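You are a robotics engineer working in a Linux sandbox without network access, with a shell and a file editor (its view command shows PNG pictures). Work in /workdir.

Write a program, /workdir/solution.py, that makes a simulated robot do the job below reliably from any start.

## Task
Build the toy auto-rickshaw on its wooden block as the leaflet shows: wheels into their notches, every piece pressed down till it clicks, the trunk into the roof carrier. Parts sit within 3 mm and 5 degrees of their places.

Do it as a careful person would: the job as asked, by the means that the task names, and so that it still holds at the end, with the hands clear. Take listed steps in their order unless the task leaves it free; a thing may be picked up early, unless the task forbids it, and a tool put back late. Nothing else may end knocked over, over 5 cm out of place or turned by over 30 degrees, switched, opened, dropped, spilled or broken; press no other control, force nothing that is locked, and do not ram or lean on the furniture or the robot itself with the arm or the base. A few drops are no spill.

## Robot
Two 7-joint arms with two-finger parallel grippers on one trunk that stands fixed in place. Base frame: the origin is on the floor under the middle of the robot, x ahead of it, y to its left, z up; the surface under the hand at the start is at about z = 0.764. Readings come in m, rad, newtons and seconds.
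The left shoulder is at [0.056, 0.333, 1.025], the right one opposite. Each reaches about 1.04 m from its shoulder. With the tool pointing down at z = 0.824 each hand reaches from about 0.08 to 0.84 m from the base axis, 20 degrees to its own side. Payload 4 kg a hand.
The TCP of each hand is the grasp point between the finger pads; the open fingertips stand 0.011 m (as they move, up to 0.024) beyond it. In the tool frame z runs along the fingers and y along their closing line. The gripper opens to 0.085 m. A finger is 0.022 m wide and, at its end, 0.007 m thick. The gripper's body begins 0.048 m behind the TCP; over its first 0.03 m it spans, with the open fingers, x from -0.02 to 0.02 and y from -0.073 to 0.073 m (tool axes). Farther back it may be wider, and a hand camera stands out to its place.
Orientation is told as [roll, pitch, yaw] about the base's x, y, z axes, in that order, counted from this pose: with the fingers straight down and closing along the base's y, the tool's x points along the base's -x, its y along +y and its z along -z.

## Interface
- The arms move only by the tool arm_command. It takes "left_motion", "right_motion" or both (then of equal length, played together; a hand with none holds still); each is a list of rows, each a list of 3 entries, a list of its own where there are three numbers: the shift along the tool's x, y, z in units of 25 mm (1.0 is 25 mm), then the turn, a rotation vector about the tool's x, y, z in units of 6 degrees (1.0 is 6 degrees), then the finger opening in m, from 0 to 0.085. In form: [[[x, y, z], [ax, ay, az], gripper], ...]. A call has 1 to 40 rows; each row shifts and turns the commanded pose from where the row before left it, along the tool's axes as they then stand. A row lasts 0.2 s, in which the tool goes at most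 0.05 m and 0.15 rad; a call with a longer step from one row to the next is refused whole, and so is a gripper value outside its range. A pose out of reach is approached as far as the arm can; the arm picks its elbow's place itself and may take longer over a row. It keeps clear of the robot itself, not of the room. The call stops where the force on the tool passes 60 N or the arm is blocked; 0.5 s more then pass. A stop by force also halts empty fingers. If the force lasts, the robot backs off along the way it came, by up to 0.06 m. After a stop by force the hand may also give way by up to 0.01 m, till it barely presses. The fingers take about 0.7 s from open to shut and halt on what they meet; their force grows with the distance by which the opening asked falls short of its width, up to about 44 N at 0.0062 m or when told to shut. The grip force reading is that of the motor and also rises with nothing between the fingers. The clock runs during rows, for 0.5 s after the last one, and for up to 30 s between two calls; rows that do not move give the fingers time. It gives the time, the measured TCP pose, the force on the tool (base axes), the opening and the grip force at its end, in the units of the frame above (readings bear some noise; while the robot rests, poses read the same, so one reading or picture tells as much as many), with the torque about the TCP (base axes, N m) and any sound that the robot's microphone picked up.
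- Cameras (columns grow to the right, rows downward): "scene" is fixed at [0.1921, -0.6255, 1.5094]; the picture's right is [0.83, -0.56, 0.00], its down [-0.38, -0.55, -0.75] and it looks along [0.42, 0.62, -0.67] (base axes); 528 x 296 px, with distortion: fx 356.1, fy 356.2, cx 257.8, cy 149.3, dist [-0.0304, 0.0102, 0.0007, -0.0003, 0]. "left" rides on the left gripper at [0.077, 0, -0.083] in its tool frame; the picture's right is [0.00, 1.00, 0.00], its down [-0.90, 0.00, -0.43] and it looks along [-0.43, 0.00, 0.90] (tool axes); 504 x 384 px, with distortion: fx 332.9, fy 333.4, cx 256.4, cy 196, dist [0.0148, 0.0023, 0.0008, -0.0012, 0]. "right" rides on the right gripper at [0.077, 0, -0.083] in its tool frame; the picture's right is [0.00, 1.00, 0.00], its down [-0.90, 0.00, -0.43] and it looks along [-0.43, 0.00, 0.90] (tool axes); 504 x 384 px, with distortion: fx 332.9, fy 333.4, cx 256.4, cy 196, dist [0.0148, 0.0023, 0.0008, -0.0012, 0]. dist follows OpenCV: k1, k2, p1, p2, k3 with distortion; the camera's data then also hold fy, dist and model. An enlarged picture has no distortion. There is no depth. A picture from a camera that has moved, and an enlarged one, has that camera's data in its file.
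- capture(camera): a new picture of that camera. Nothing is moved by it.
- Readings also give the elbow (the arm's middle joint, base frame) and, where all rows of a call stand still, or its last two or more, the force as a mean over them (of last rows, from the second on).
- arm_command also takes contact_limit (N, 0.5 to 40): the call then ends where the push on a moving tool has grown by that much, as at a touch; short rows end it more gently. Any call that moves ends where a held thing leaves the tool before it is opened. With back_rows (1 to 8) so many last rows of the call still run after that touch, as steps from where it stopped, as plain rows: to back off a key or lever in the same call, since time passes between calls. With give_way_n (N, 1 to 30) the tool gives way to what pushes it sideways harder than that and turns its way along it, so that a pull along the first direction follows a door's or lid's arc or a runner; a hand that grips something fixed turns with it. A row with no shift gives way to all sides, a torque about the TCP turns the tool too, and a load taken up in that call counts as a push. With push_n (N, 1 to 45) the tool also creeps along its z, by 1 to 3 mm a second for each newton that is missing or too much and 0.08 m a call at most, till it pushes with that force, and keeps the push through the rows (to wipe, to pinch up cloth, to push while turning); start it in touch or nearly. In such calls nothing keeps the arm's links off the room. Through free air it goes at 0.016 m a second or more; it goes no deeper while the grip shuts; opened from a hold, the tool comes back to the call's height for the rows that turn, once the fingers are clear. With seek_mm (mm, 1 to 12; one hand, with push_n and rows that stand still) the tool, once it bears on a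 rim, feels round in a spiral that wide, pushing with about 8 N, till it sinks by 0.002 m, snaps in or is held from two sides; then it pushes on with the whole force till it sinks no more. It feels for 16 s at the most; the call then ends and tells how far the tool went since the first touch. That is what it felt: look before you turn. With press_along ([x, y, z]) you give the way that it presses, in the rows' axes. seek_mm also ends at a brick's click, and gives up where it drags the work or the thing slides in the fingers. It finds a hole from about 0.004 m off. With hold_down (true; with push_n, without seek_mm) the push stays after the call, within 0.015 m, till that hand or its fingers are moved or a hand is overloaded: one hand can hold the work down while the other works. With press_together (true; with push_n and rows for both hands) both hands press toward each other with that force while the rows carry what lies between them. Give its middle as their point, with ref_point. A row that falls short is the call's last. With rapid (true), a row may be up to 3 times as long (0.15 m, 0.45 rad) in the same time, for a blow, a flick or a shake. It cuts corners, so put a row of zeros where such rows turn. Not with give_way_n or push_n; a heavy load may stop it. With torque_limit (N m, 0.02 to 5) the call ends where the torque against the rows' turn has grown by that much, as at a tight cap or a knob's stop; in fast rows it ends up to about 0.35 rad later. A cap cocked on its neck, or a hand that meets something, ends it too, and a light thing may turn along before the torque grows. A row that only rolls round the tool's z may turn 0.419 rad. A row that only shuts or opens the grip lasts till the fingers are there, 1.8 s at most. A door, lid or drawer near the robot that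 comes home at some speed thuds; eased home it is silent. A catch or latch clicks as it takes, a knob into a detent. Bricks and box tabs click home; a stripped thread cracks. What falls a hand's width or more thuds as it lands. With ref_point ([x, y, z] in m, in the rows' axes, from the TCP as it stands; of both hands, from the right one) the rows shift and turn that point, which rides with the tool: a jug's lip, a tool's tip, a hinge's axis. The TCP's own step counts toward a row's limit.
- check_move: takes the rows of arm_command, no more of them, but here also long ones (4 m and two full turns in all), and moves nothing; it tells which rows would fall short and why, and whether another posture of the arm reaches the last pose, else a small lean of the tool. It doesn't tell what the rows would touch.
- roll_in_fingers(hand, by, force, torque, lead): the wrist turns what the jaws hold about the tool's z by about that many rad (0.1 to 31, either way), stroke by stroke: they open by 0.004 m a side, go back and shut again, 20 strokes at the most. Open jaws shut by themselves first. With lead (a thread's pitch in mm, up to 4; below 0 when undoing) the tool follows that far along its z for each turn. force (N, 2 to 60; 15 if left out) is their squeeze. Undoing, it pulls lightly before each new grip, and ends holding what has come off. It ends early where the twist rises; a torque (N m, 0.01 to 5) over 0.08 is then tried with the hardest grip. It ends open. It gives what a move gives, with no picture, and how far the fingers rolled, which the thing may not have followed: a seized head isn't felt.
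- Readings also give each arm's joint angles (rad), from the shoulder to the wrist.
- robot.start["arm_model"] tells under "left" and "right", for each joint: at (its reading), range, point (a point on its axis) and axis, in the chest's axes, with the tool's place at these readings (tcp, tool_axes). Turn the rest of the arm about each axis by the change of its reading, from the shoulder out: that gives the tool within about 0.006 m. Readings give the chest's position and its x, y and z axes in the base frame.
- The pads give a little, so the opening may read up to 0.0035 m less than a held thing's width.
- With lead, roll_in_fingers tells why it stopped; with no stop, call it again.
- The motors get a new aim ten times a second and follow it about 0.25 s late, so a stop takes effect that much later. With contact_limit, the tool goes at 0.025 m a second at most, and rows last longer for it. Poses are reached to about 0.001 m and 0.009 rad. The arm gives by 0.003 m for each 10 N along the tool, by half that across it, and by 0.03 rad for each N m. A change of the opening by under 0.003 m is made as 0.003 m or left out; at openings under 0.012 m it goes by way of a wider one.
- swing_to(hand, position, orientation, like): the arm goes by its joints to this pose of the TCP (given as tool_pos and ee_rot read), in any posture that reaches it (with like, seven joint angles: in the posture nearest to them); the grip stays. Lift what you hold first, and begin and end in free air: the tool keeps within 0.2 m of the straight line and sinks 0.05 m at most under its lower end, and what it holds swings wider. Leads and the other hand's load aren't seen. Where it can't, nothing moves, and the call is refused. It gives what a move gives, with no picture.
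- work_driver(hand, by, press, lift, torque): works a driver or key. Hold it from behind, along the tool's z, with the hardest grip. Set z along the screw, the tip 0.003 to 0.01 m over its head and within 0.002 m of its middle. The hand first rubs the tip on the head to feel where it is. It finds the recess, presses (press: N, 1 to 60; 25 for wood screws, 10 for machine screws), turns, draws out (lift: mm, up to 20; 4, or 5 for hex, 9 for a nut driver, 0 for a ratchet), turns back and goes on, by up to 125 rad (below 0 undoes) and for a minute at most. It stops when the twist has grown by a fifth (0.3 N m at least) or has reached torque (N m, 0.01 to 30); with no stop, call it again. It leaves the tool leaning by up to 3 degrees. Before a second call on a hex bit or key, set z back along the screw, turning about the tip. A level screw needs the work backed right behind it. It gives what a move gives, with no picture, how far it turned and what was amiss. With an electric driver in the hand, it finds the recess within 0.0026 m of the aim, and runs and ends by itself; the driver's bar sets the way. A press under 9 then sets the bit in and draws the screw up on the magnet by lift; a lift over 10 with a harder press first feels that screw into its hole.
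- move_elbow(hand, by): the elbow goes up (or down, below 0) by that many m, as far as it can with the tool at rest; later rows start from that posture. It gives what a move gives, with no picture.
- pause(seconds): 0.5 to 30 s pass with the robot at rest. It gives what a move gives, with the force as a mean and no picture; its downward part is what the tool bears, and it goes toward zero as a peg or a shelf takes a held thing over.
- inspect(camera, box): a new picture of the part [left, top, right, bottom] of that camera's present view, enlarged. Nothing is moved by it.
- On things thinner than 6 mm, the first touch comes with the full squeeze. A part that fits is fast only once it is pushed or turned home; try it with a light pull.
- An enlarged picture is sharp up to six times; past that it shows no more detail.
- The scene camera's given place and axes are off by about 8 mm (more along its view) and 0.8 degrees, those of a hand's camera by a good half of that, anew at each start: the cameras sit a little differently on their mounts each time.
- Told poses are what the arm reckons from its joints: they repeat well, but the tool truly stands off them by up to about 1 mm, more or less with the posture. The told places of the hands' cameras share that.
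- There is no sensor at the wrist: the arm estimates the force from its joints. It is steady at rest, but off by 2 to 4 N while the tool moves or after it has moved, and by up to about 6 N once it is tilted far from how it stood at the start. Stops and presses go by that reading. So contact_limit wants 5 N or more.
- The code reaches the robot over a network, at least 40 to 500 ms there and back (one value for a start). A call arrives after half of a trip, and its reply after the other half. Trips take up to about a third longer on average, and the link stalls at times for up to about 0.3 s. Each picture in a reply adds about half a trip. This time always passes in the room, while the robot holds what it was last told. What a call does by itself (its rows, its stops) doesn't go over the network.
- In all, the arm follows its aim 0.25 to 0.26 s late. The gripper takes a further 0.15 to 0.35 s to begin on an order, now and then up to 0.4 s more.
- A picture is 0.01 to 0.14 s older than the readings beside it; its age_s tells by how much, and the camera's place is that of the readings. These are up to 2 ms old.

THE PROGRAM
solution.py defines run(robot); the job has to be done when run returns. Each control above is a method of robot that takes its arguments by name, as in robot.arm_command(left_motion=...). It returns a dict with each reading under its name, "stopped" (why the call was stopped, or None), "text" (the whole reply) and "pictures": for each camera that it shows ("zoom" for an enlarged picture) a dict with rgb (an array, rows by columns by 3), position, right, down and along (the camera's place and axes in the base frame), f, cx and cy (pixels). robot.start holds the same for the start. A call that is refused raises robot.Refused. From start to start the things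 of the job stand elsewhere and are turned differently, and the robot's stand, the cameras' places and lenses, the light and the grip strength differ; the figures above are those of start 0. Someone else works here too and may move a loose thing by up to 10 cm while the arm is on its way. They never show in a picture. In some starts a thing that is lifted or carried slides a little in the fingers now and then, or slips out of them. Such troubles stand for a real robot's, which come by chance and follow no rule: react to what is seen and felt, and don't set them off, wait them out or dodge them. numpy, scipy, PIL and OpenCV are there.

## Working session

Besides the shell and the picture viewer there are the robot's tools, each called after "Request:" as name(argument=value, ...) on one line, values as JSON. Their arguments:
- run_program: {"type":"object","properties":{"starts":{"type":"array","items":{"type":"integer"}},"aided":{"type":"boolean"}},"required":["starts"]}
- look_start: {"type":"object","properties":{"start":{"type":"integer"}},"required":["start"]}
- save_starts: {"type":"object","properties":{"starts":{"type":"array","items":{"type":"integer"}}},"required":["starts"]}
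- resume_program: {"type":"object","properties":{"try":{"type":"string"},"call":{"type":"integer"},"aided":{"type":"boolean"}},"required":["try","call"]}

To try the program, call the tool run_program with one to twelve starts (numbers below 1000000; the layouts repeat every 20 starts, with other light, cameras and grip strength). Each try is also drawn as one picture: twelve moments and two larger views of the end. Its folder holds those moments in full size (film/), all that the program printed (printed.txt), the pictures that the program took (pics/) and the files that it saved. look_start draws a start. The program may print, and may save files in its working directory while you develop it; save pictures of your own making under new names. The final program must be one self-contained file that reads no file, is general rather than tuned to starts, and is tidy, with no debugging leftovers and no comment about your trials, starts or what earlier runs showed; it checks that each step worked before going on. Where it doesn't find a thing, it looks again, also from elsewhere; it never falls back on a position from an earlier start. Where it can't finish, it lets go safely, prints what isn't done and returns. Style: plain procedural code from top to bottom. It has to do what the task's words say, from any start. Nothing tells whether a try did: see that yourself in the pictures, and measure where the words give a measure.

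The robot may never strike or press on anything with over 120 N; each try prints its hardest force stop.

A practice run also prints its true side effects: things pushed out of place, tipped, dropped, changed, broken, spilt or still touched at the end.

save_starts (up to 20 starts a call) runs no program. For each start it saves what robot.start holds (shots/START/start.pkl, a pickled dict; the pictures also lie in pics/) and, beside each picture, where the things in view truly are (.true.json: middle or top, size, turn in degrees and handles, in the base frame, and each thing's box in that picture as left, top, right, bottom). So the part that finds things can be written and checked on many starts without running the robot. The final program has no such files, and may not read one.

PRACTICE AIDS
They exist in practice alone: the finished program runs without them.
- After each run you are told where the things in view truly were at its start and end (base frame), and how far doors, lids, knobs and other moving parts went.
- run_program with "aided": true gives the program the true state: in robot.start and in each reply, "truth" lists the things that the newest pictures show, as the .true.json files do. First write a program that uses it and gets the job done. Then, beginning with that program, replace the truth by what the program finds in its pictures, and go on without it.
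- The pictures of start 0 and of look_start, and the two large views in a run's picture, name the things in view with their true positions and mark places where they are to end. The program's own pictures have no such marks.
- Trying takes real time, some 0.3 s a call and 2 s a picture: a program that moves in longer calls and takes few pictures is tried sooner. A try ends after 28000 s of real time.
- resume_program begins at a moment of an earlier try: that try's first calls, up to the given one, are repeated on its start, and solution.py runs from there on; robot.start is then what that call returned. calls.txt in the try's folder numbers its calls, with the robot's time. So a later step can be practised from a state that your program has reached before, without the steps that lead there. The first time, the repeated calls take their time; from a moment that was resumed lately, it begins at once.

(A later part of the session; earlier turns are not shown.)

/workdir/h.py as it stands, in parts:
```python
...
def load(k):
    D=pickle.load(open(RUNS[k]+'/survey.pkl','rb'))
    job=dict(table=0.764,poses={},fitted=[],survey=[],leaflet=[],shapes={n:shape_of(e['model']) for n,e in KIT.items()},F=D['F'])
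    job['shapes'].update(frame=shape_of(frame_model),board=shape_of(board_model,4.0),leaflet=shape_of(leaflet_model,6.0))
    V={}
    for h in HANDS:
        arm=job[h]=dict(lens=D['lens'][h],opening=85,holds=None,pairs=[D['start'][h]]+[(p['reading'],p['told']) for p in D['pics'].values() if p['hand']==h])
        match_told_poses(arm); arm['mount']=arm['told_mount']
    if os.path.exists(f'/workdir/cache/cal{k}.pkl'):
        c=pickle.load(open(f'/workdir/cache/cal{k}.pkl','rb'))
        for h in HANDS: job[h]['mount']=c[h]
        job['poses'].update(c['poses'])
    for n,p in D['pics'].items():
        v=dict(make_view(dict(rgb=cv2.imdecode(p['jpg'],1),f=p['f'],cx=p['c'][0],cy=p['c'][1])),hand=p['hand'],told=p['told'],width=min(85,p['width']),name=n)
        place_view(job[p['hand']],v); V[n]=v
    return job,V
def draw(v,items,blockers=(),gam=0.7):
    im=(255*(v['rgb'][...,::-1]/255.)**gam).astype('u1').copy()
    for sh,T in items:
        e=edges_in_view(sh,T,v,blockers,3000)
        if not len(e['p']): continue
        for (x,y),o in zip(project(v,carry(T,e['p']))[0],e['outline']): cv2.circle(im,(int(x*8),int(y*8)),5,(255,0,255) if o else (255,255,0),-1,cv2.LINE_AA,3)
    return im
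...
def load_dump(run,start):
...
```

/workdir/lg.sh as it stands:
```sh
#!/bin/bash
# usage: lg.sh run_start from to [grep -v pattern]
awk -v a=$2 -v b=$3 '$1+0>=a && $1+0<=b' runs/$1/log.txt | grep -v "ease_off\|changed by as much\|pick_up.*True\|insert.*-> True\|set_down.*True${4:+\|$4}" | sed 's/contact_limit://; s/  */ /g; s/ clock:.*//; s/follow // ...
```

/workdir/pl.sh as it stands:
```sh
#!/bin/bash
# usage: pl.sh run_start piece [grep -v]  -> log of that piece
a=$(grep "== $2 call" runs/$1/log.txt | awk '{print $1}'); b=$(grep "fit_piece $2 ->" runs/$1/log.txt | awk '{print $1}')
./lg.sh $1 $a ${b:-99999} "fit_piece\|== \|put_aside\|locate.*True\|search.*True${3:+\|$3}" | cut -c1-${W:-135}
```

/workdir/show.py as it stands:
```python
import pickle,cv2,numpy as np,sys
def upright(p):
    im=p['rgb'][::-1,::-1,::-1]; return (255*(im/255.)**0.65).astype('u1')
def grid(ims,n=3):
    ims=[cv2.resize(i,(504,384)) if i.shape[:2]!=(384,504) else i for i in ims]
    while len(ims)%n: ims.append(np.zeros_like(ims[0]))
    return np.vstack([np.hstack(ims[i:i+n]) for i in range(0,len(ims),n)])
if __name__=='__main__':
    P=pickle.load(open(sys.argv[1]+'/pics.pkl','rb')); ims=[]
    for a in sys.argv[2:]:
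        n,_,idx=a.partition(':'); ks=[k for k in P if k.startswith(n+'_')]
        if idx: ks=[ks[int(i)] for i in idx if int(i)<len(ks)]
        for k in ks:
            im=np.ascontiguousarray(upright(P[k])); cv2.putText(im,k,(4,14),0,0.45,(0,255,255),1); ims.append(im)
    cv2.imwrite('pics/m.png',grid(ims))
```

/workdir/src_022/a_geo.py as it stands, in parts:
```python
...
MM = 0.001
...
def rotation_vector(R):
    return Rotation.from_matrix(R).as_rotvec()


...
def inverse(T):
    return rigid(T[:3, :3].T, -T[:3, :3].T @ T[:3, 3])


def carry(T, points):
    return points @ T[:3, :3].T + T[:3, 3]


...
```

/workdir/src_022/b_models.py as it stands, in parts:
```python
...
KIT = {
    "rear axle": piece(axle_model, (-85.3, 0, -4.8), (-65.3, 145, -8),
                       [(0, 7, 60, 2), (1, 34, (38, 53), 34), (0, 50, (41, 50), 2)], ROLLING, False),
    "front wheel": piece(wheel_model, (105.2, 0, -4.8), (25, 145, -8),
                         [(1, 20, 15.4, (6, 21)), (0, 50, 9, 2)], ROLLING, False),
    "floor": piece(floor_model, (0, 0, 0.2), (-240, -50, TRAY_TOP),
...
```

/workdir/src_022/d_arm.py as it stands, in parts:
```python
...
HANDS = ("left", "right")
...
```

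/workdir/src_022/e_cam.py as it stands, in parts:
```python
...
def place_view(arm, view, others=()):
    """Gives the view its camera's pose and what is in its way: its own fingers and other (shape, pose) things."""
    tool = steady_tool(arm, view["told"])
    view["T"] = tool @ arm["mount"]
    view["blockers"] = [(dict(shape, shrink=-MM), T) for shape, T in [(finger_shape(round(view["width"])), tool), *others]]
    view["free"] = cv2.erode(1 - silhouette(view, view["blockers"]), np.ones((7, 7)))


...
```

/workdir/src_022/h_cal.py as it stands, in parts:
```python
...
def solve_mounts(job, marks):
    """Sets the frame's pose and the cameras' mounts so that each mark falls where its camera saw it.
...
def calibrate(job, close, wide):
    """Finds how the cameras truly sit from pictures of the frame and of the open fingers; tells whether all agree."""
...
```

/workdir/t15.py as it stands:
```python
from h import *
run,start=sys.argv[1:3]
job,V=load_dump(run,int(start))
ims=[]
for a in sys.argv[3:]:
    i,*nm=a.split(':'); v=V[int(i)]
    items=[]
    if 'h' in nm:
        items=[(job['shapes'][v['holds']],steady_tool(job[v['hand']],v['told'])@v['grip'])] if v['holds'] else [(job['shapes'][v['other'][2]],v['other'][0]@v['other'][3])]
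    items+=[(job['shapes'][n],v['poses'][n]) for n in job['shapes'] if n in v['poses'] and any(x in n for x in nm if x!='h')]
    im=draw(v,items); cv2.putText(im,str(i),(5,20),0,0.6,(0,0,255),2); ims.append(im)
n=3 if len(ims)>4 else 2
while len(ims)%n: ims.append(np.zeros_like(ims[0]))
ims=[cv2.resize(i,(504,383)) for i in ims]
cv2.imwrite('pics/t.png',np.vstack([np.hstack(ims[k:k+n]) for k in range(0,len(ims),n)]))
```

```bash
cd /workdir && for s in 131 136; do echo "#### $s"; ./pl.sh 022_start$s "cowl" | cut -c1-170 | head -19; done; python st.py 022 shell | cut -c1-150
```

```text
#### 131
 760 press_home rear shell -> right
 760 PLAN cowl <295.2 254.3 -32.8|0 -78.3 91.5> r w49 come61 go61 tilt 2>0 tip(4 -42 24) lean14 STOP <343.1 157.0 -16.5|70.1 -90.0 0> 1
 781 track v163 0.87 (0.2 -0.5 -1.1|-0.5 0.1 -0.4)
 790 pick_up cowl -> False
 801 study cowl v164.. True 0.747 <288.6 277.0 -33.2|-9.7 -89.0 107.8>
 801 PLAN cowl <288.6 277.0 -33.2|-9.7 -89.0 107.8> r w56 come68 go68 tilt 3>0 tip(-1 -0 21) lean4 STOP <343.1 157.0 -16.5|70.1 -90.0 0
 818 track v167 0.77 (-0.1 -0.1 0.6|0.4 0.3 -0.7)
 828 check_grip v170 v171 0.75 (0.6 -0.1 0|0.2 0.1 0.2) | r168 0.00(0 0 0) l169 0.39(0 -0.1 0)
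 835 lower {5} at [296.8 157.8 -24.0] F [0.2 0.3 -0.7] w56.1 
 838 PLAN cowl <343.6 158.1 -16.5|70.1 -90.0 0> r w56 come68 go64 tilt 60>30 tip(6 10 21) STOP <133.4 -75.1 9.0|-90.0 0 90.1> 6s
 852 track v172 0.78 (0.1 -0.3 -0.4|-0.4 -0.1 -0.8)
 864 check_grip v175 v176 0.81 (0.4 0.1 0.1|-0.3 0.4 1.0) | r173 0.00(1.0 1.1 0) l174 0.40(0 -0.1 -0.1)
 872 lower {5} at [86.3 -75.0 -0.1] F [-0.2 -1.0 4.3] w56.1 
 875 PLAN cowl <133.3 -74.6 9.0|-90.0 0 90.1> l w17 come29 go29 tilt 45>45 tip(0 -42 24) 3s
 887 track v177 0.77 (-0.7 0.1 -0.8|0.1 0.7 0.1)
 900 check_grip v180 v181 0.53 (-0.4 -0.6 0.7|-0.4 -0.3 0.2) | l178 0.28(-0.5 -0.4 0) r179 0.48(-6.1 -4.9 9.3)
 906 come_down {8} at [0.1 1.0 37.6] F [-1.1 -0.1 3.2] w17.2 
 906 insert cowl -> False
 914 lower {6} at [-252.5 135.3 -26.8] F [-1.5 -0.3 3.8] w17.2 
#### 136
 835 press_home rear shell -> right
 835 PLAN cowl <280.2 125.3 -24.9|0 -0.1 0.3> r w17 come29 go29 tilt 15>15 tip(0 -47 24) 4s
 845 track v160 0.92 (2.0 -1.9 0|0 0.1 -0.5)
 856 check_grip v163 v164 0.83 (0.7 0.7 -0.3|0.1 -0.7 0) | r161 0.36(-0.6 -0.3 0) l162 0.39(0 -0.1 -0.1)
 864 come_down {8} at [-0.4 1.3 34.4] F [-2.1 -1.1 3.2] w16.7 
 864 insert cowl -> False
 872 lower {6} at [-387.5 -60.4 -27.7] F [-1.6 -2.8 2.5] w16.7 
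 898 study cowl v165.. True 0.844 <-341.0 -60.6 -18.3|-0.1 0 -0.1>
 898 PLAN cowl <-341.0 -60.6 -18.3|-0.1 0 -0.1> l w17 come29 go29 tilt 15>15 tip(0 -47 24) 2s
 915 track v168 0.91 (-0.1 0 -0.1|0.1 0.1 0.1)
 929 check_grip v171 v172 0.28 (0 11.8 -11.4|-4.0 0.1 0) | l169 0.38(-0.2 0.9 0) r170 0.46(-7.7 -3.4 8.8)
 929 check_grip v171 v172 0.42 (1.1 22.1 -13.1|0 -1.1 0)
 938 come_down {8} at [0 0.7 21.4] F [0.2 0.2 1.7] w16.7 
 938 insert cowl -> False
 948 lower {6} at [-386.6 -59.7 -40.2] F [1.0 -0.2 1.1] w16.7 
 970 study cowl v173.. True 0.83 <-339.7 -81.9 -18.2|-0.2 -0.2 -0.4>
 970 PLAN cowl <-339.7 -81.9 -18.2|-0.2 -0.2 -0.4> l w17 come29 go29 tilt 15>15 tip(0 -47 24) 2s
 986 track v176 0.89 (-0.6 -0.2 0|0.1 0.4 0.1)
1000 check_grip v179 v180 0.63 (0.1 7.7 -7.9|-0.2 -0.6 -0.2) | l177 0.39(-0.2 0.2 0) r178 0.42(-3.0 -0.3 5.9)
rear shell
   130 (0.5 0.4 1.4) P38(-0.8 0.9 1.0) tip P46* 
   131 (0.5 1.0 1.1) P38(-0.8 2.2 0.4) tip P36* 
   132 (-0.2 0.1 1.1) P37(-1.1 1.0 0.6) tip P38* 
   135 (-0.3 0.2 1.2) P36(-0.6 1.3 0.7) tip P38* 
   136 (-0.2 0.6 0.9) P35(-0.6 1.0 0.6) tip P38* 
   137 (-0.1 0.7 1.1) P24(-0.4 1.2 -0.5)* 
   138 (-0.3 0 0.9) P34(-1.5 1.6 -0.6)* 
   139 (0 -0.4 1.7) P36(-1.8 1.3 0.8) tip P34* 
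   145 pickX (-1.6 -0.5 5.6) P34(-2.7 1.6 5.1) (0.2 0.1 5.7) P37(-0.9 0.5 4.8) tip P34* 
   146 (-0.4 0.6 1.7) P35(-1.0 1.1 1.0) tip P42* 
```

```bash
cd /workdir && python t15.py 022 136 157:frame 162:frame 170:frame; python - <<'E'
import cv2,glob
a=cv2.imread('/workdir/pics/t.png'); 
print(sorted(glob.glob('/workdir/runs/022_start136/film/*')))
E
grep -n -B1 -A3 -E "^ *(81[0-9]|82[0-9]|83[0-5])\b" runs/022_start136/calls.txt | head -5; head -3 runs/022_start136/calls.txt | cut -c1-200
```

```text
['/workdir/runs/022_start136/film/00_0s.png', '/workdir/runs/022_start136/film/01_60s.png', '/workdir/runs/022_start136/film/02_112s.png', '/workdir/runs/022_start136/film/03_190s.png', '/workdir/runs/022_start136/film/04_272s.png', '/workdir/runs/022_start136/film/05_420s.png', '/workdir/runs/022_start136/film/06_580s.png', '/workdir/runs/022_start136/film/07_845s.png', '/workdir/runs/022_start136/film/08_991s.png', '/workdir/runs/022_start136/film/09_1237s.png', '/workdir/runs/022_start136/film/10_1459s.png', '/workdir/runs/022_start136/film/11_1750s.png']
1 9.4 s arm_command
2 10.5 s arm_command
3 14.6 s arm_command
```

View /workdir/pics/t.png

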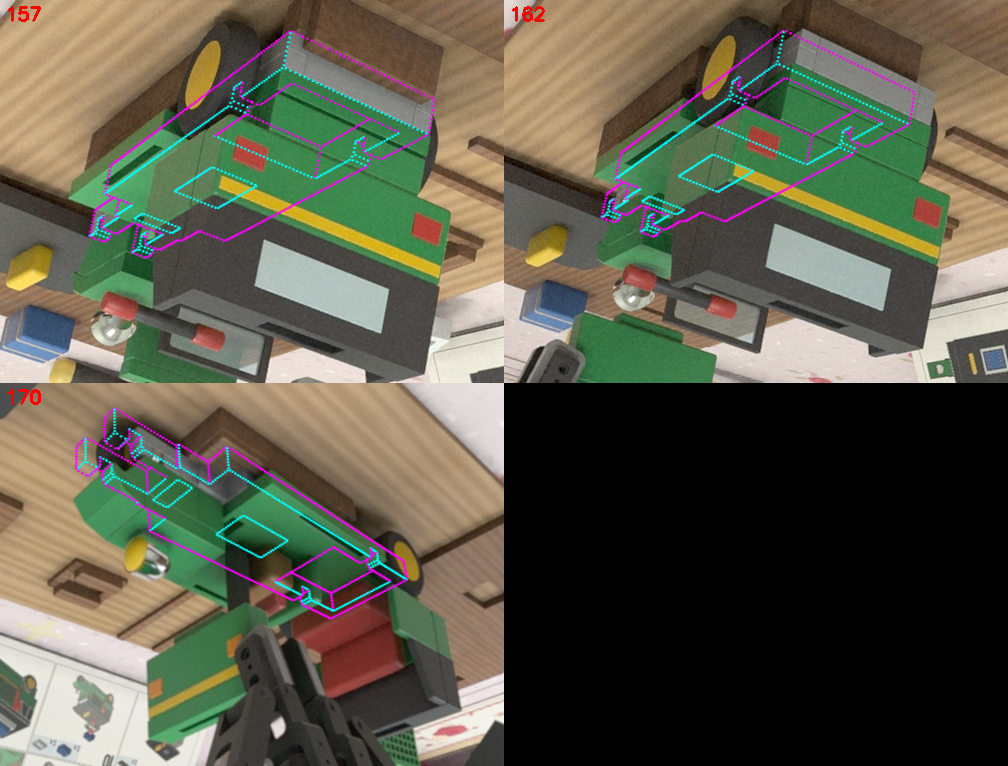

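```bash
cd /workdir && for r in 020 022; do for d in runs/${r}_start*; do echo -n "$(basename $d) "; ./pl.sh $(basename $d) "rear shell" | grep "w0.0" | sed -E 's/.*at \[([^]]*)\] F \[[^ ]* [^ ]* ([^]]*)\].*/\1 \2/' | awk '{printf "%s@%d ", $3, $4} END{print $1,$2}'; done; done; ls runs/022_start136 | head -40 | tr '\n' ' '; grep -n -E "^[0-9]+ 8(1[2-9]|2[0-9]|3[0-5])" runs/022_start136/calls.txt | head -20
```

```text
020_start120 101.2@0 101.0@5 100.9@11 100.8@18 100.5@22 100.3@27 99.6@34 -115.0 1.2
020_start121  
020_start122  
020_start123 99.6@2 99.4@7 99.6@13 99.5@18 99.4@23 98.8@28 98.7@34 98.2@39 -117.5 1.6
020_start124  
020_start125 100.2@0 100.0@7 99.9@14 99.8@19 99.5@25 98.6@33 -116.2 0.9
020_start126 99.9@7 99.8@12 99.7@17 99.6@23 99.3@29 98.8@33 98.2@38 -117.5 1.2
020_start128  
022_start130 100.6@4 100.5@9 100.4@14 100.3@20 100.2@24 99.8@30 99.3@35 99.3@39 98.9@46 -117.5 1.5
022_start131 97.7@6 97.3@10 96.2@13 94.8@16 94.5@22 94.4@27 94.3@31 93.0@35 -116.1 2.5
022_start132 100.4@1 100.2@7 100.0@14 100.0@19 99.4@24 99.2@30 98.6@37 -115.8 1.5
022_start135 100.3@1 100.1@6 100.1@12 100.0@18 99.8@22 99.4@27 99.4@33 98.7@38 -117.2 1.4
022_start136 97.6@5 97.1@9 96.5@14 94.4@17 94.0@21 93.9@27 94.0@32 93.0@38 -115.6 1.8
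022_start137  
022_start138  
022_start139 99.7@0 99.5@5 99.4@12 99.4@18 99.1@23 98.6@28 98.4@34 -115.9 2.2
022_start145 100.0@1 99.8@7 99.7@15 99.6@20 99.2@26 98.5@34 -113.3 -0.5
022_start146 100.7@0 100.6@5 100.5@11 100.4@16 100.5@20 100.4@26 99.9@31 99.9@35 99.3@41 -118.6 1.5
base.pkl calls.txt ck_cowl.pkl ck_driver_seat.pkl ck_floor.pkl ck_front_wheel.pkl ck_handlebar.pkl ck_headlamp.pkl ck_mudguard.pkl ck_passenger_seat.pkl ck_rear_axle.pkl ck_rear_shell.pkl dump.pkl film film.png log.txt pics printed.txt solution.py 383:383 813.8 s arm_command
384:384 815.7 s arm_command
385:385 817.6 s arm_command
386:386 819.5 s arm_command
387:387 821.3 s arm_command
388:388 823.2 s arm_command
389:389 825.1 s arm_command
390:390 826.9 s arm_command
391:391 829.2 s arm_command
392:392 830.9 s arm_command
393:393 832.3 s arm_command
394:394 834.6 s arm_command
```

```bash
cd /workdir && cat > t28.py <<'E'
from h import *
job,V=load_dump(sys.argv[1],int(sys.argv[2])); 
ims=[]
for v in job['survey'][:6]:
    im=draw(v,[(job['shapes'][n],job['poses']['board']@KIT[n]['pocket']) for n in KIT if n in sys.argv[3:]]); cv2.putText(im,str(v['id']),(5,20),0,0.6,(0,0,255),2); ims.append(cv2.resize(im,(504,383)))
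cv2.imwrite('pics/t.png',np.vstack([np.hstack(ims[k:k+3]) for k in (0,3)]))
for h in HANDS: print(h,job[h]['cast'],(inverse(job[h]['told_mount'])@job[h]['mount'])[:3,3]*1000,np.degrees(rotation_vector((inverse(job[h]['told_mount'])@job[h]['mount'])[:3,:3])))
E
OMP_NUM_THREADS=1 python t28.py 022 145 windscreen handlebar; grep -n -E "track|PLAN|==|DROP|thud|stopped" runs/022_start145/log.txt | grep -v "as much as was asked" | head -48 | cut -c1-130 | grep -v "=="
```

```text
left [ 0.   -0.02  0.03] [ 4.86  4.25 -6.9 ] [-0.89 -0.96  0.95]
right [ 0.   -0.04  0.  ] [2.69 5.88 2.32] [ 0.5 -0.5  1.1]
17: 232  PLAN rear axle <-64.6 143.2 -8.0|-0.0 0.0 -0.5> l w7 come19 go19 tilt 0>0 tip(0 -0 -7) lean0 4s
18: 250   track v39 0.74 (-4.1 0.4 -0.1|-0.2 0.0 -0.0)
28: 276  PLAN front wheel <42.3 97.2 -7.2|0.0 1.2 133.7> l w15 come27 go27 tilt 1>0 tip(0 0 9) lean0 2s
29: 284   track v56 0.76 (-1.1 -1.0 -0.0|0.3 0.0 0.2)
41: 312  PLAN floor <-240.4 -50.6 -25.3|0.0 0.2 -0.3> l w8 come20 go20 tilt 0>0 tip(-13 -0 17) lean0 1s
42: 320   track v71 0.68 (3.0 -11.2 0.1|-0.2 0.1 1.4)
62: 374  PLAN mudguard <-193.4 143.8 -24.9|0.0 0.0 -0.4> l w36 come48 go48 tilt 0>0 tip(-1 0 18) lean0 1s
63: 380   track v92 0.84 (-8.2 -11.4 -0.2|0.0 -0.3 1.2)
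65: 380  PLAN mudguard <-201.8 132.5 -25.1|0.1 -0.3 0.8> l w36 come48 go48 tilt 0>0 tip(-1 0 18) lean0 0s
66: 382   track v93 0.88 (0.0 -0.2 0.0|-0.1 0.1 0.2)
78: 415  PLAN driver seat <-294.3 65.3 -25.0|0.0 -0.0 0.1> l w34 come46 go46 tilt 0>0 tip(0 0 8) lean0 1s
79: 423   track v102 0.30 (-3.5 -10.8 -0.0|0.0 0.1 -0.8)
83: 434  PLAN driver seat <-298.2 48.0 -24.5|1.2 1.3 0.5> l w34 come46 go46 tilt 2>0 tip(0 0 8) lean0 0s
84: 443   track v106 0.82 (0.7 0.8 -0.0|0.0 -0.2 0.3)
97: 478  PLAN passenger seat <-404.8 202.7 -9.6|-174.3 -81.2 82.5> l w67 come79 go79 tilt 6>15 tip(-8 0 12) lean0 STOP <-340.3 69.
98: 486   track v115 0.78 (-1.3 -3.8 -8.5|0.9 -0.3 -0.1)
104: 509  PLAN passenger seat <-341.0 69.7 -2.2|32.3 -90.0 0.0> l w67 come79 go79 tilt 60>30 tip(4 0 11) lean0 1s
105: 514   track v120 0.85 (0.2 -0.6 -1.2|-0.6 -0.3 -0.8)
117: 547  PLAN headlamp <-185.8 65.2 -22.8|20.7 0.3 -1.2> l w23 come35 go35 tilt 6>15 tip(0 -1 10) lean0 0s
118: 554   track v129 0.61 (-1.6 -1.0 0.4|0.0 0.7 1.6)
137: 631  PLAN handlebar <-241.3 54.1 -25.9|0.6 0.1 -0.3> l w10 come22 go22 tilt 1>0 tip(0 0 30) lean0 1s
138: 638   track v149 0.82 (0.1 0.2 -0.0|-0.1 -0.2 0.2)
154: 686  PLAN rear shell <341.2 124.5 -24.8|-0.0 0.1 0.0> r w20 come32 go32 tilt 15>15 tip(-0 6 68) lean0 2s
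155: 698   track v166 0.68 (-7.3 12.1 0.1|0.9 0.3 1.2)
157: 698  PLAN rear shell <333.9 136.6 -24.7|0.8 0.4 1.2> r w20 come32 go32 tilt 16>15 tip(-0 6 68) lean0 1s
158: 701   track v167 0.74 (-0.6 -0.2 0.0|0.1 0.2 -0.1)
204: 959  PLAN cowl <-362.3 239.8 -43.6|-1.5 61.3 -88.6> NONE
208: 979  PLAN cowl <-362.6 240.0 -44.2|-4.0 60.3 -90.5> NONE
212: 999  PLAN cowl <-362.6 238.6 -40.1|-6.2 60.5 -91.9> NONE
216:1020  PLAN cowl <-360.8 239.2 -40.9|3.2 61.1 -86.0> NONE
220:1040  PLAN cowl <-361.6 238.2 -39.8|2.3 60.1 -87.1> NONE
224:1061  PLAN cowl <-362.5 239.0 -40.9|-5.5 59.9 -91.4> NONE
228:1080  PLAN cowl <-363.0 238.6 -40.2|-6.3 60.3 -91.9> NONE
232:1100  PLAN cowl <-360.8 238.9 -40.5|3.8 61.1 -85.8> NONE
236:1119  PLAN cowl <-361.0 238.6 -40.1|1.7 60.2 -87.3> NONE
240:1139  PLAN cowl <-360.5 239.2 -41.2|4.4 61.4 -84.9> NONE
244:1158  PLAN cowl <-362.3 238.9 -40.6|-6.9 60.6 -92.4> NONE
248:1177  PLAN cowl <-361.1 238.8 -40.2|4.7 60.8 -85.3> NONE
```

View /workdir/pics/t.png

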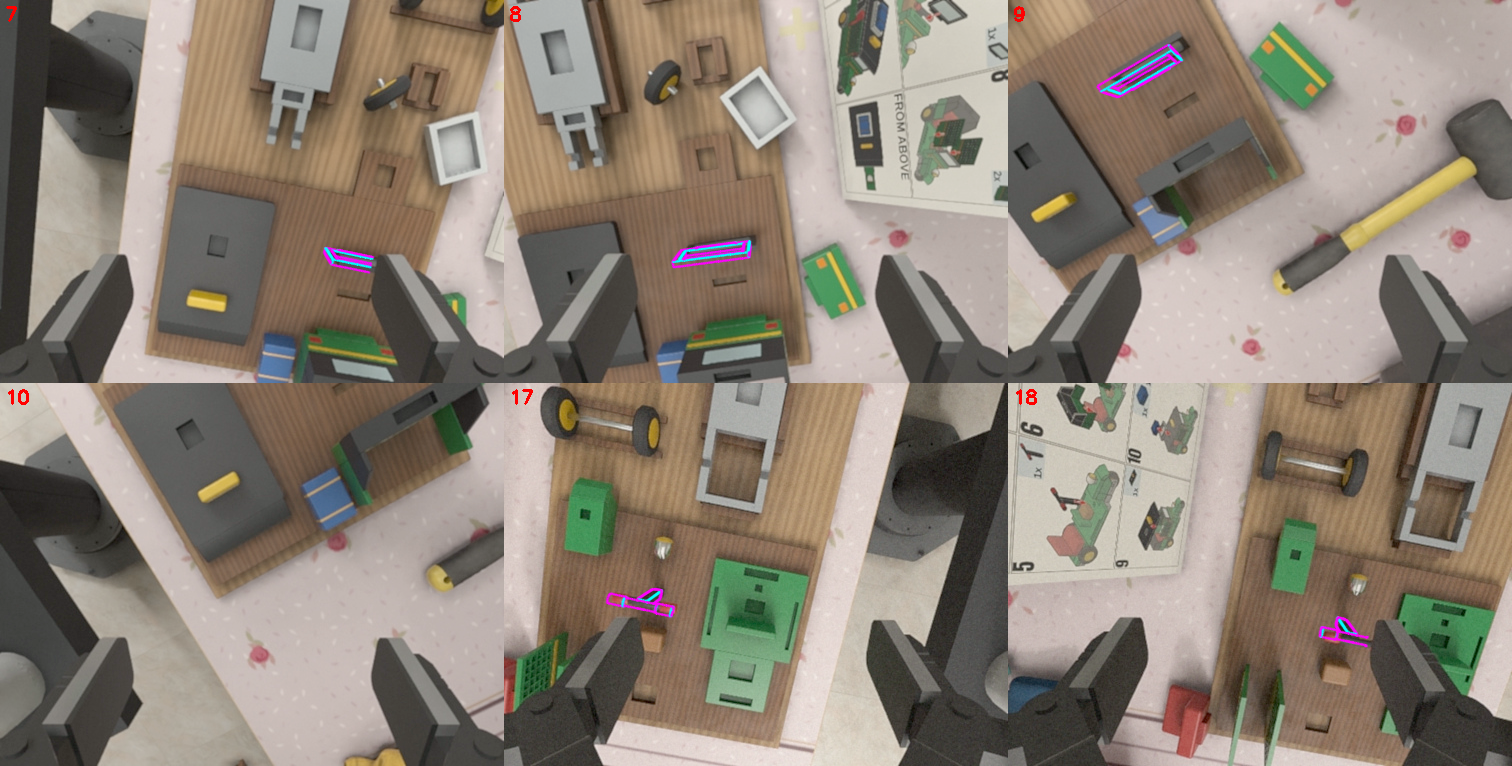

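```bash
cd /workdir && cat src/h_cal.py; cat > t29.py <<'E'
import pickle,glob,sys,numpy as np
from scipy.spatial.transform import Rotation as R
for d in sorted(glob.glob('runs/02[02]_start*')):
    D=pickle.load(open(d+'/ck_rear_axle.pkl','rb')); y=lambda T:np.degrees(np.arctan2(T[1,0],T[0,0]))+90
    print(d[5:],'frame %.2f board %.2f'%(y(D['poses']['frame']),y(D['poses']['board'])),np.round(D['poses']['board'][:3,3]*1000,1),[np.round(np.degrees(R.from_matrix((np.linalg.inv(D[h]['told_mount'])@D[h]['mount'])[:3,:3]).as_rotvec()),1).tolist() for h in('left','right')])
E
python t29.py
```

```text
# ---------------------------------------------------------------- calibrating the hand cameras

def edge_agreement(shape, T, view, blockers):
    """The share of the shape's visible edges that the picture bears out, and their number."""
    edges = edges_in_view(shape, T, view, blockers, 300)
    if len(edges["p"]) < 8:
        return 0.0, 0
    _, _, gap, strength, scale = measure_edges(edges, T, view, 2 * MM)
    hit = strength * np.exp(-0.5 * (gap / np.maximum(0.5 * MM, 0.8 / scale)) ** 2)
    return hit.sum() / np.where(edges["soft"], 0.15, 1.0).sum(), len(hit)


def solve_mounts(job, marks):
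    """Sets the frame's pose and the cameras' mounts so that each mark falls where its camera saw it.

    A mark is (hand, tool pose, points of the frame, the same in the camera); with no tool pose they are the hand's own."""
    start = job["poses"]["frame"]

    def unpack(x):
        changes = [rigid(rotation(y[3:]), y[:3]) for y in x.reshape(3, 6)]
        return start @ changes[2], {hand: job[hand]["told_mount"] @ change for hand, change in zip(HANDS, changes)}

    def misses(x):
        frame, mounts = unpack(x)
        result = [x[:12] / np.tile(np.repeat([0.006, 0.01], 3), 2)]
        for hand, tool, points, seen in marks:
            q = carry(inverse(mounts[hand]) if tool is None else inverse(tool @ mounts[hand]) @ frame, points)
            result.append((q[:, :2] * seen[:, 2:] / q[:, 2:] - seen[:, :2]).ravel() / MM)
        return np.concatenate(result)

    fit = least_squares(misses, np.zeros(18), loss="soft_l1", f_scale=0.5, x_scale=MM)
    job["poses"]["frame"], mounts = unpack(fit.x)
    for hand in HANDS:
        job[hand]["mount"] = mounts[hand]
    return np.quantile(np.abs(fit.fun[12:]), 0.9)


def calibrate(job, close, wide):
    """Finds how the cameras truly sit from pictures of the frame and of the open fingers; tells whether all agree."""
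    frame, pads = job["shapes"]["frame"], shape_of(open_pads_model, 1.5)
    for round_ in range(5):
        block, marks = [(job["shapes"]["board"], job["poses"]["frame"])], []
        for view in close + wide * (round_ > 1):
            T = job["poses"]["frame"]
            if len(edges_in_view(frame, T, view, block)["p"]) < 250:
                continue
            if round_ in (0, 2):
                turns = about(EZ, np.arange(-4, 5)) @ T[:3, :3]
                poses, merit = scan(job, frame_model, view, carry(T, frame["middle"]), turns, 1.5 * MM, 14 - 4 * round_)
                T = poses[merit.argmax()]
            T = refine_pose(frame, T, [view], block, (3, 2, 1.5, 1, 1, 1))
            if edge_agreement(frame, T, view, block)[0] > 0.35:
                points = edges_in_view(frame, T, view, [], 60)["p"]
                tool = steady_tool(job[view["hand"]], view["told"])
                marks.append((view["hand"], tool, points, carry(inverse(view["T"]) @ T, points)))
        enough = all(sum(mark[0] == hand for mark in marks) >= 3 for hand in HANDS)
        for hand in HANDS if round_ > 2 else ():
            views = [dict(view, T=job[hand]["mount"], blockers=[]) for view in wide if view["hand"] == hand]
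            T = refine_pose(pads, np.eye(4), views, (), (3, 2, 1.5, 1, 0.7, 0.5), np.diag([0, 0, 0, 1e12, 1e12, 1e12]))
            if views and edge_agreement(pads, T, views[0], [])[0] > 0.4:
                points = edges_in_view(pads, T, views[0], [])["p"]
                marks += [(hand, None, points, carry(inverse(views[0]["T"]) @ T, points))] * 3
        miss = solve_mounts(job, marks)
        for view in close + wide:
            place_view(job[view["hand"]], view)
    return enough and miss < 1.5
020_start120 frame -0.07 board -0.22 [539.6   4.3 806.6] [[0.1, -0.4, 0.7], [-0.3, 0.1, -0.2]]
020_start121 frame -0.10 board 0.00 [589.3 -95.5 804. ] [[-0.6, 0.0, -0.0], [-0.2, 0.2, 0.1]]
020_start122 frame 0.01 board -0.03 [590.9  55.1 805.4] [[-0.2, -0.3, 0.0], [-0.7, 0.5, 0.3]]
020_start123 frame -0.08 board -0.05 [490.  -95.  805.1] [[-0.2, -0.1, 0.3], [-0.6, 0.1, -0.1]]
020_start124 frame 0.01 board -0.01 [ 540.4 -144.8  804.8] [[-0.0, 0.0, 0.1], [0.1, -0.3, -0.3]]
020_start125 frame -0.03 board -0.04 [489.6  55.5 804.9] [[0.2, 0.3, -0.4], [0.4, -0.0, -0.1]]
020_start126 frame 0.07 board -0.01 [539.8 -93.8 805.1] [[-0.2, 0.6, -0.2], [-0.2, -0.2, 0.7]]
020_start128 frame -0.04 board -0.06 [539.9  55.6 805.2] [[-0.4, 0.8, 0.3], [0.2, 0.1, -0.3]]
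022_start130 frame 0.08 board 0.03 [540.8 -94.  804.6] [[0.5, 0.3, -0.0], [-0.1, 0.2, 0.2]]
022_start131 frame -0.02 board -0.04 [539.6 -43.8 804.9] [[0.2, 0.1, 0.1], [-0.2, 0.4, -0.2]]
022_start132 frame -0.06 board -0.10 [489.8   5.2 804.7] [[-0.1, 0.1, 0.3], [-0.2, 0.3, -0.1]]
022_start135 frame 0.05 board 0.04 [539.6 -95.1 804.8] [[-0.2, 0.4, -0.0], [-0.1, 0.2, 0.4]]
022_start136 frame 0.00 board 0.05 [ 590.2 -144.3  804.8] [[0.3, -0.0, 0.2], [-0.3, 0.0, -0.6]]
022_start137 frame 0.01 board -0.01 [589.4 -94.9 804.8] [[0.7, 0.3, -0.3], [0.4, 0.2, 0.0]]
022_start138 frame -0.02 board 0.01 [539.6  55.2 805. ] [[0.3, 0.2, 0.1], [-0.7, 0.2, 0.1]]
022_start139 frame -0.01 board -0.05 [540.   55.6 805.2] [[-0.3, 0.1, -0.2], [0.2, 0.2, 0.7]]
022_start145 frame -1.36 board -1.24 [489.8  55.2 805.1] [[-0.9, -1.0, 0.9], [0.5, -0.5, 1.1]]
022_start146 frame 0.02 board -0.01 [540.  -95.4 804.1] [[-0.3, 0.0, -0.3], [0.0, 0.3, 0.2]]
```

```bash
cd /workdir && cat > t30.py <<'E'
from h import *
import h as H, warnings; warnings.filterwarnings('ignore')
def recal(run,st,verbose=True):
    job,V=load_dump(run,st); sv=[v['id'] for v in job['survey']]
    close=[V[i] for i in range(1,max(sv)) if i not in sv]; wide=job['survey']
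    job['poses']=dict(V[1]['poses']); y=lambda T:np.degrees(np.arctan2(T[1,0],T[0,0]))+90
    for h in HANDS: job[h]['mount']=job[h]['told_mount']; job[h].pop('evidence',None)
    for v in close+wide: place_view(job[v['hand']],v)
    if verbose: print('start',y(job['poses']['frame']),job['poses']['frame'][:3,3]*1000)
    def sm(job,marks):
        r=solve_mounts(job,marks); F=job['poses']['frame']; out=[]
        for hand,tool,pts,seen in marks:
            q=carry(inverse(job[hand]['mount']) if tool is None else inverse(tool@job[hand]['mount'])@F,pts)
            out.append('%s%.1f'%(hand[0].upper() if tool is None else hand[0],np.sqrt((((q[:,:2]*seen[:,2:]/q[:,2:]-seen[:,:2])/MM)**2).sum(1).mean())))
        if verbose: print('yaw %.2f miss %.2f'%(y(F),r),F[:3,3]*1000,' '.join(out))
        job['miss']=r
        return r
    H.solve_mounts=sm
    ok=calibrate(job,close,wide); print(st,ok,'yaw %.2f miss %.2f'%(y(job['poses']['frame']),job['miss']))
    return job,V
if __name__=='__main__':
    job,V=recal('022',145); recal('022',139)
    ims=[draw(V[i],[(job['shapes']['frame'],job['poses']['frame'])]) for i in (1,2,3,11,12,13)]
    cv2.imwrite('pics/t.png',np.vstack([np.hstack([cv2.resize(i,(504,383)) for i in ims[k:k+3]]) for k in (0,3)]))
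E
OMP_NUM_THREADS=1 python t30.py
```

```text
start -1.4210854715202004e-14 [487.    62.45 805.  ]
yaw -5.93 miss 2.64 [488.52  54.32 805.22] r0.7 r0.9 r0.4 r0.8 r0.6 l0.6 l3.3 l4.2 l1.3 l2.7
yaw -4.12 miss 0.93 [488.96  54.5  805.49] r0.6 r0.6 r0.4 r0.6 r0.5 l1.2 l1.1 l0.7 l0.8 l0.9
yaw -1.65 miss 2.61 [489.38  54.56 805.32] r0.8 r0.9 r1.2 r1.0 r1.1 l0.4 l0.4 l1.7 l0.9 l2.1 r1.8 r0.9 l2.4 l3.5 r5.8 l2.4
yaw -1.37 miss 1.12 [489.42  54.57 805.2 ] r0.6 r0.8 r1.2 r0.5 r0.7 l0.7 l0.5 l0.7 l0.7 l1.1 r1.9 r2.1 l2.5 l2.1 r1.3 l2.0 L0.1 L0.1 L0.1
yaw -1.36 miss 1.00 [489.45  54.59 805.1 ] r0.5 r0.7 r1.2 r0.4 r0.7 l0.8 l0.6 l0.8 l0.6 l1.1 r1.8 r1.2 l2.6 l2.1 r1.1 l2.1 L0.1 L0.1 L0.1
145 True yaw -1.36 miss 1.00
start -1.4210854715202004e-14 [535.    56.45 805.  ]
yaw -0.02 miss 0.38 [539.94  55.36 805.68] r0.3 r0.2 r0.3 r0.3 r0.5 l0.2 l0.5 l0.4 l0.3 l0.3
yaw -0.04 miss 0.39 [539.93  55.36 805.67] r0.3 r0.3 r0.3 r0.3 r0.5 l0.2 l0.5 l0.4 l0.3 l0.3
yaw -0.00 miss 0.47 [540.01  55.42 805.47] r0.3 r0.2 r0.4 r0.3 r0.4 l0.3 l0.6 l0.6 l0.3 l0.2 r0.2 r0.5 l0.4 l0.5 r0.3 l0.6
yaw -0.01 miss 0.30 [540.06  55.46 805.19] r0.2 r0.2 r0.6 r0.4 r0.3 l0.2 l0.7 l0.5 l0.2 l0.3 r0.2 r0.4 l0.4 l0.6 r0.4 l0.8 L0.1 L0.1 L0.1 R0.0 R0.0 R0.0
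yaw -0.01 miss 0.29 [540.05  55.45 805.22] r0.2 r0.2 r0.6 r0.4 r0.3 l0.2 l0.7 l0.5 l0.2 l0.3 r0.2 r0.4 l0.4 l0.6 r0.5 l0.8 L0.1 L0.1 L0.1 R0.0 R0.0 R0.0
139 True yaw -0.01 miss 0.29
```

View /workdir/pics/t.png

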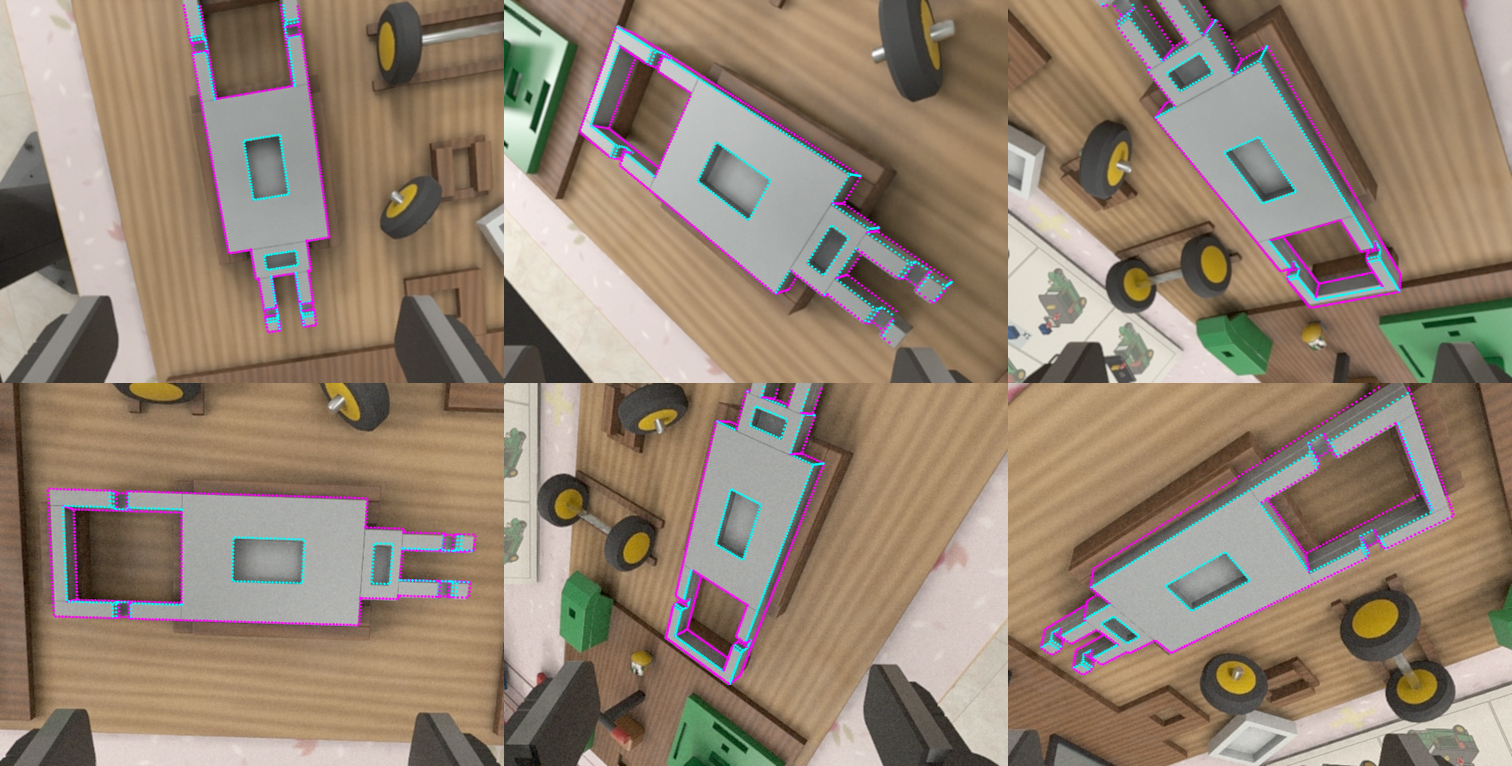

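```bash
cd /workdir && wc -l src/*.py && cat build.sh
```

```text
    17 src/0_head.py
   254 src/a_geo.py
   243 src/b_models.py
   114 src/c_edge.py
   200 src/d_arm.py
    77 src/e_cam.py
    60 src/f_colour.py
    58 src/f_world.py
    96 src/g_scan.py
    66 src/h_cal.py
   159 src/i_find.py
   210 src/j_survey.py
   343 src/k_grasp.py
   122 src/l_sight.py
   289 src/l_work.py
    26 src/m_run.py
  2334 total
#!/bin/bash
# usage: build.sh [extra files] -> solution.py
cd /workdir; python - "$@" <<'PY'
import glob,sys
open('solution.py','w').write('\n\n\n'.join(open(f).read().strip('\n') for f in sorted(glob.glob('src/*.py'))+sys.argv[1:])+'\n')
PY
```

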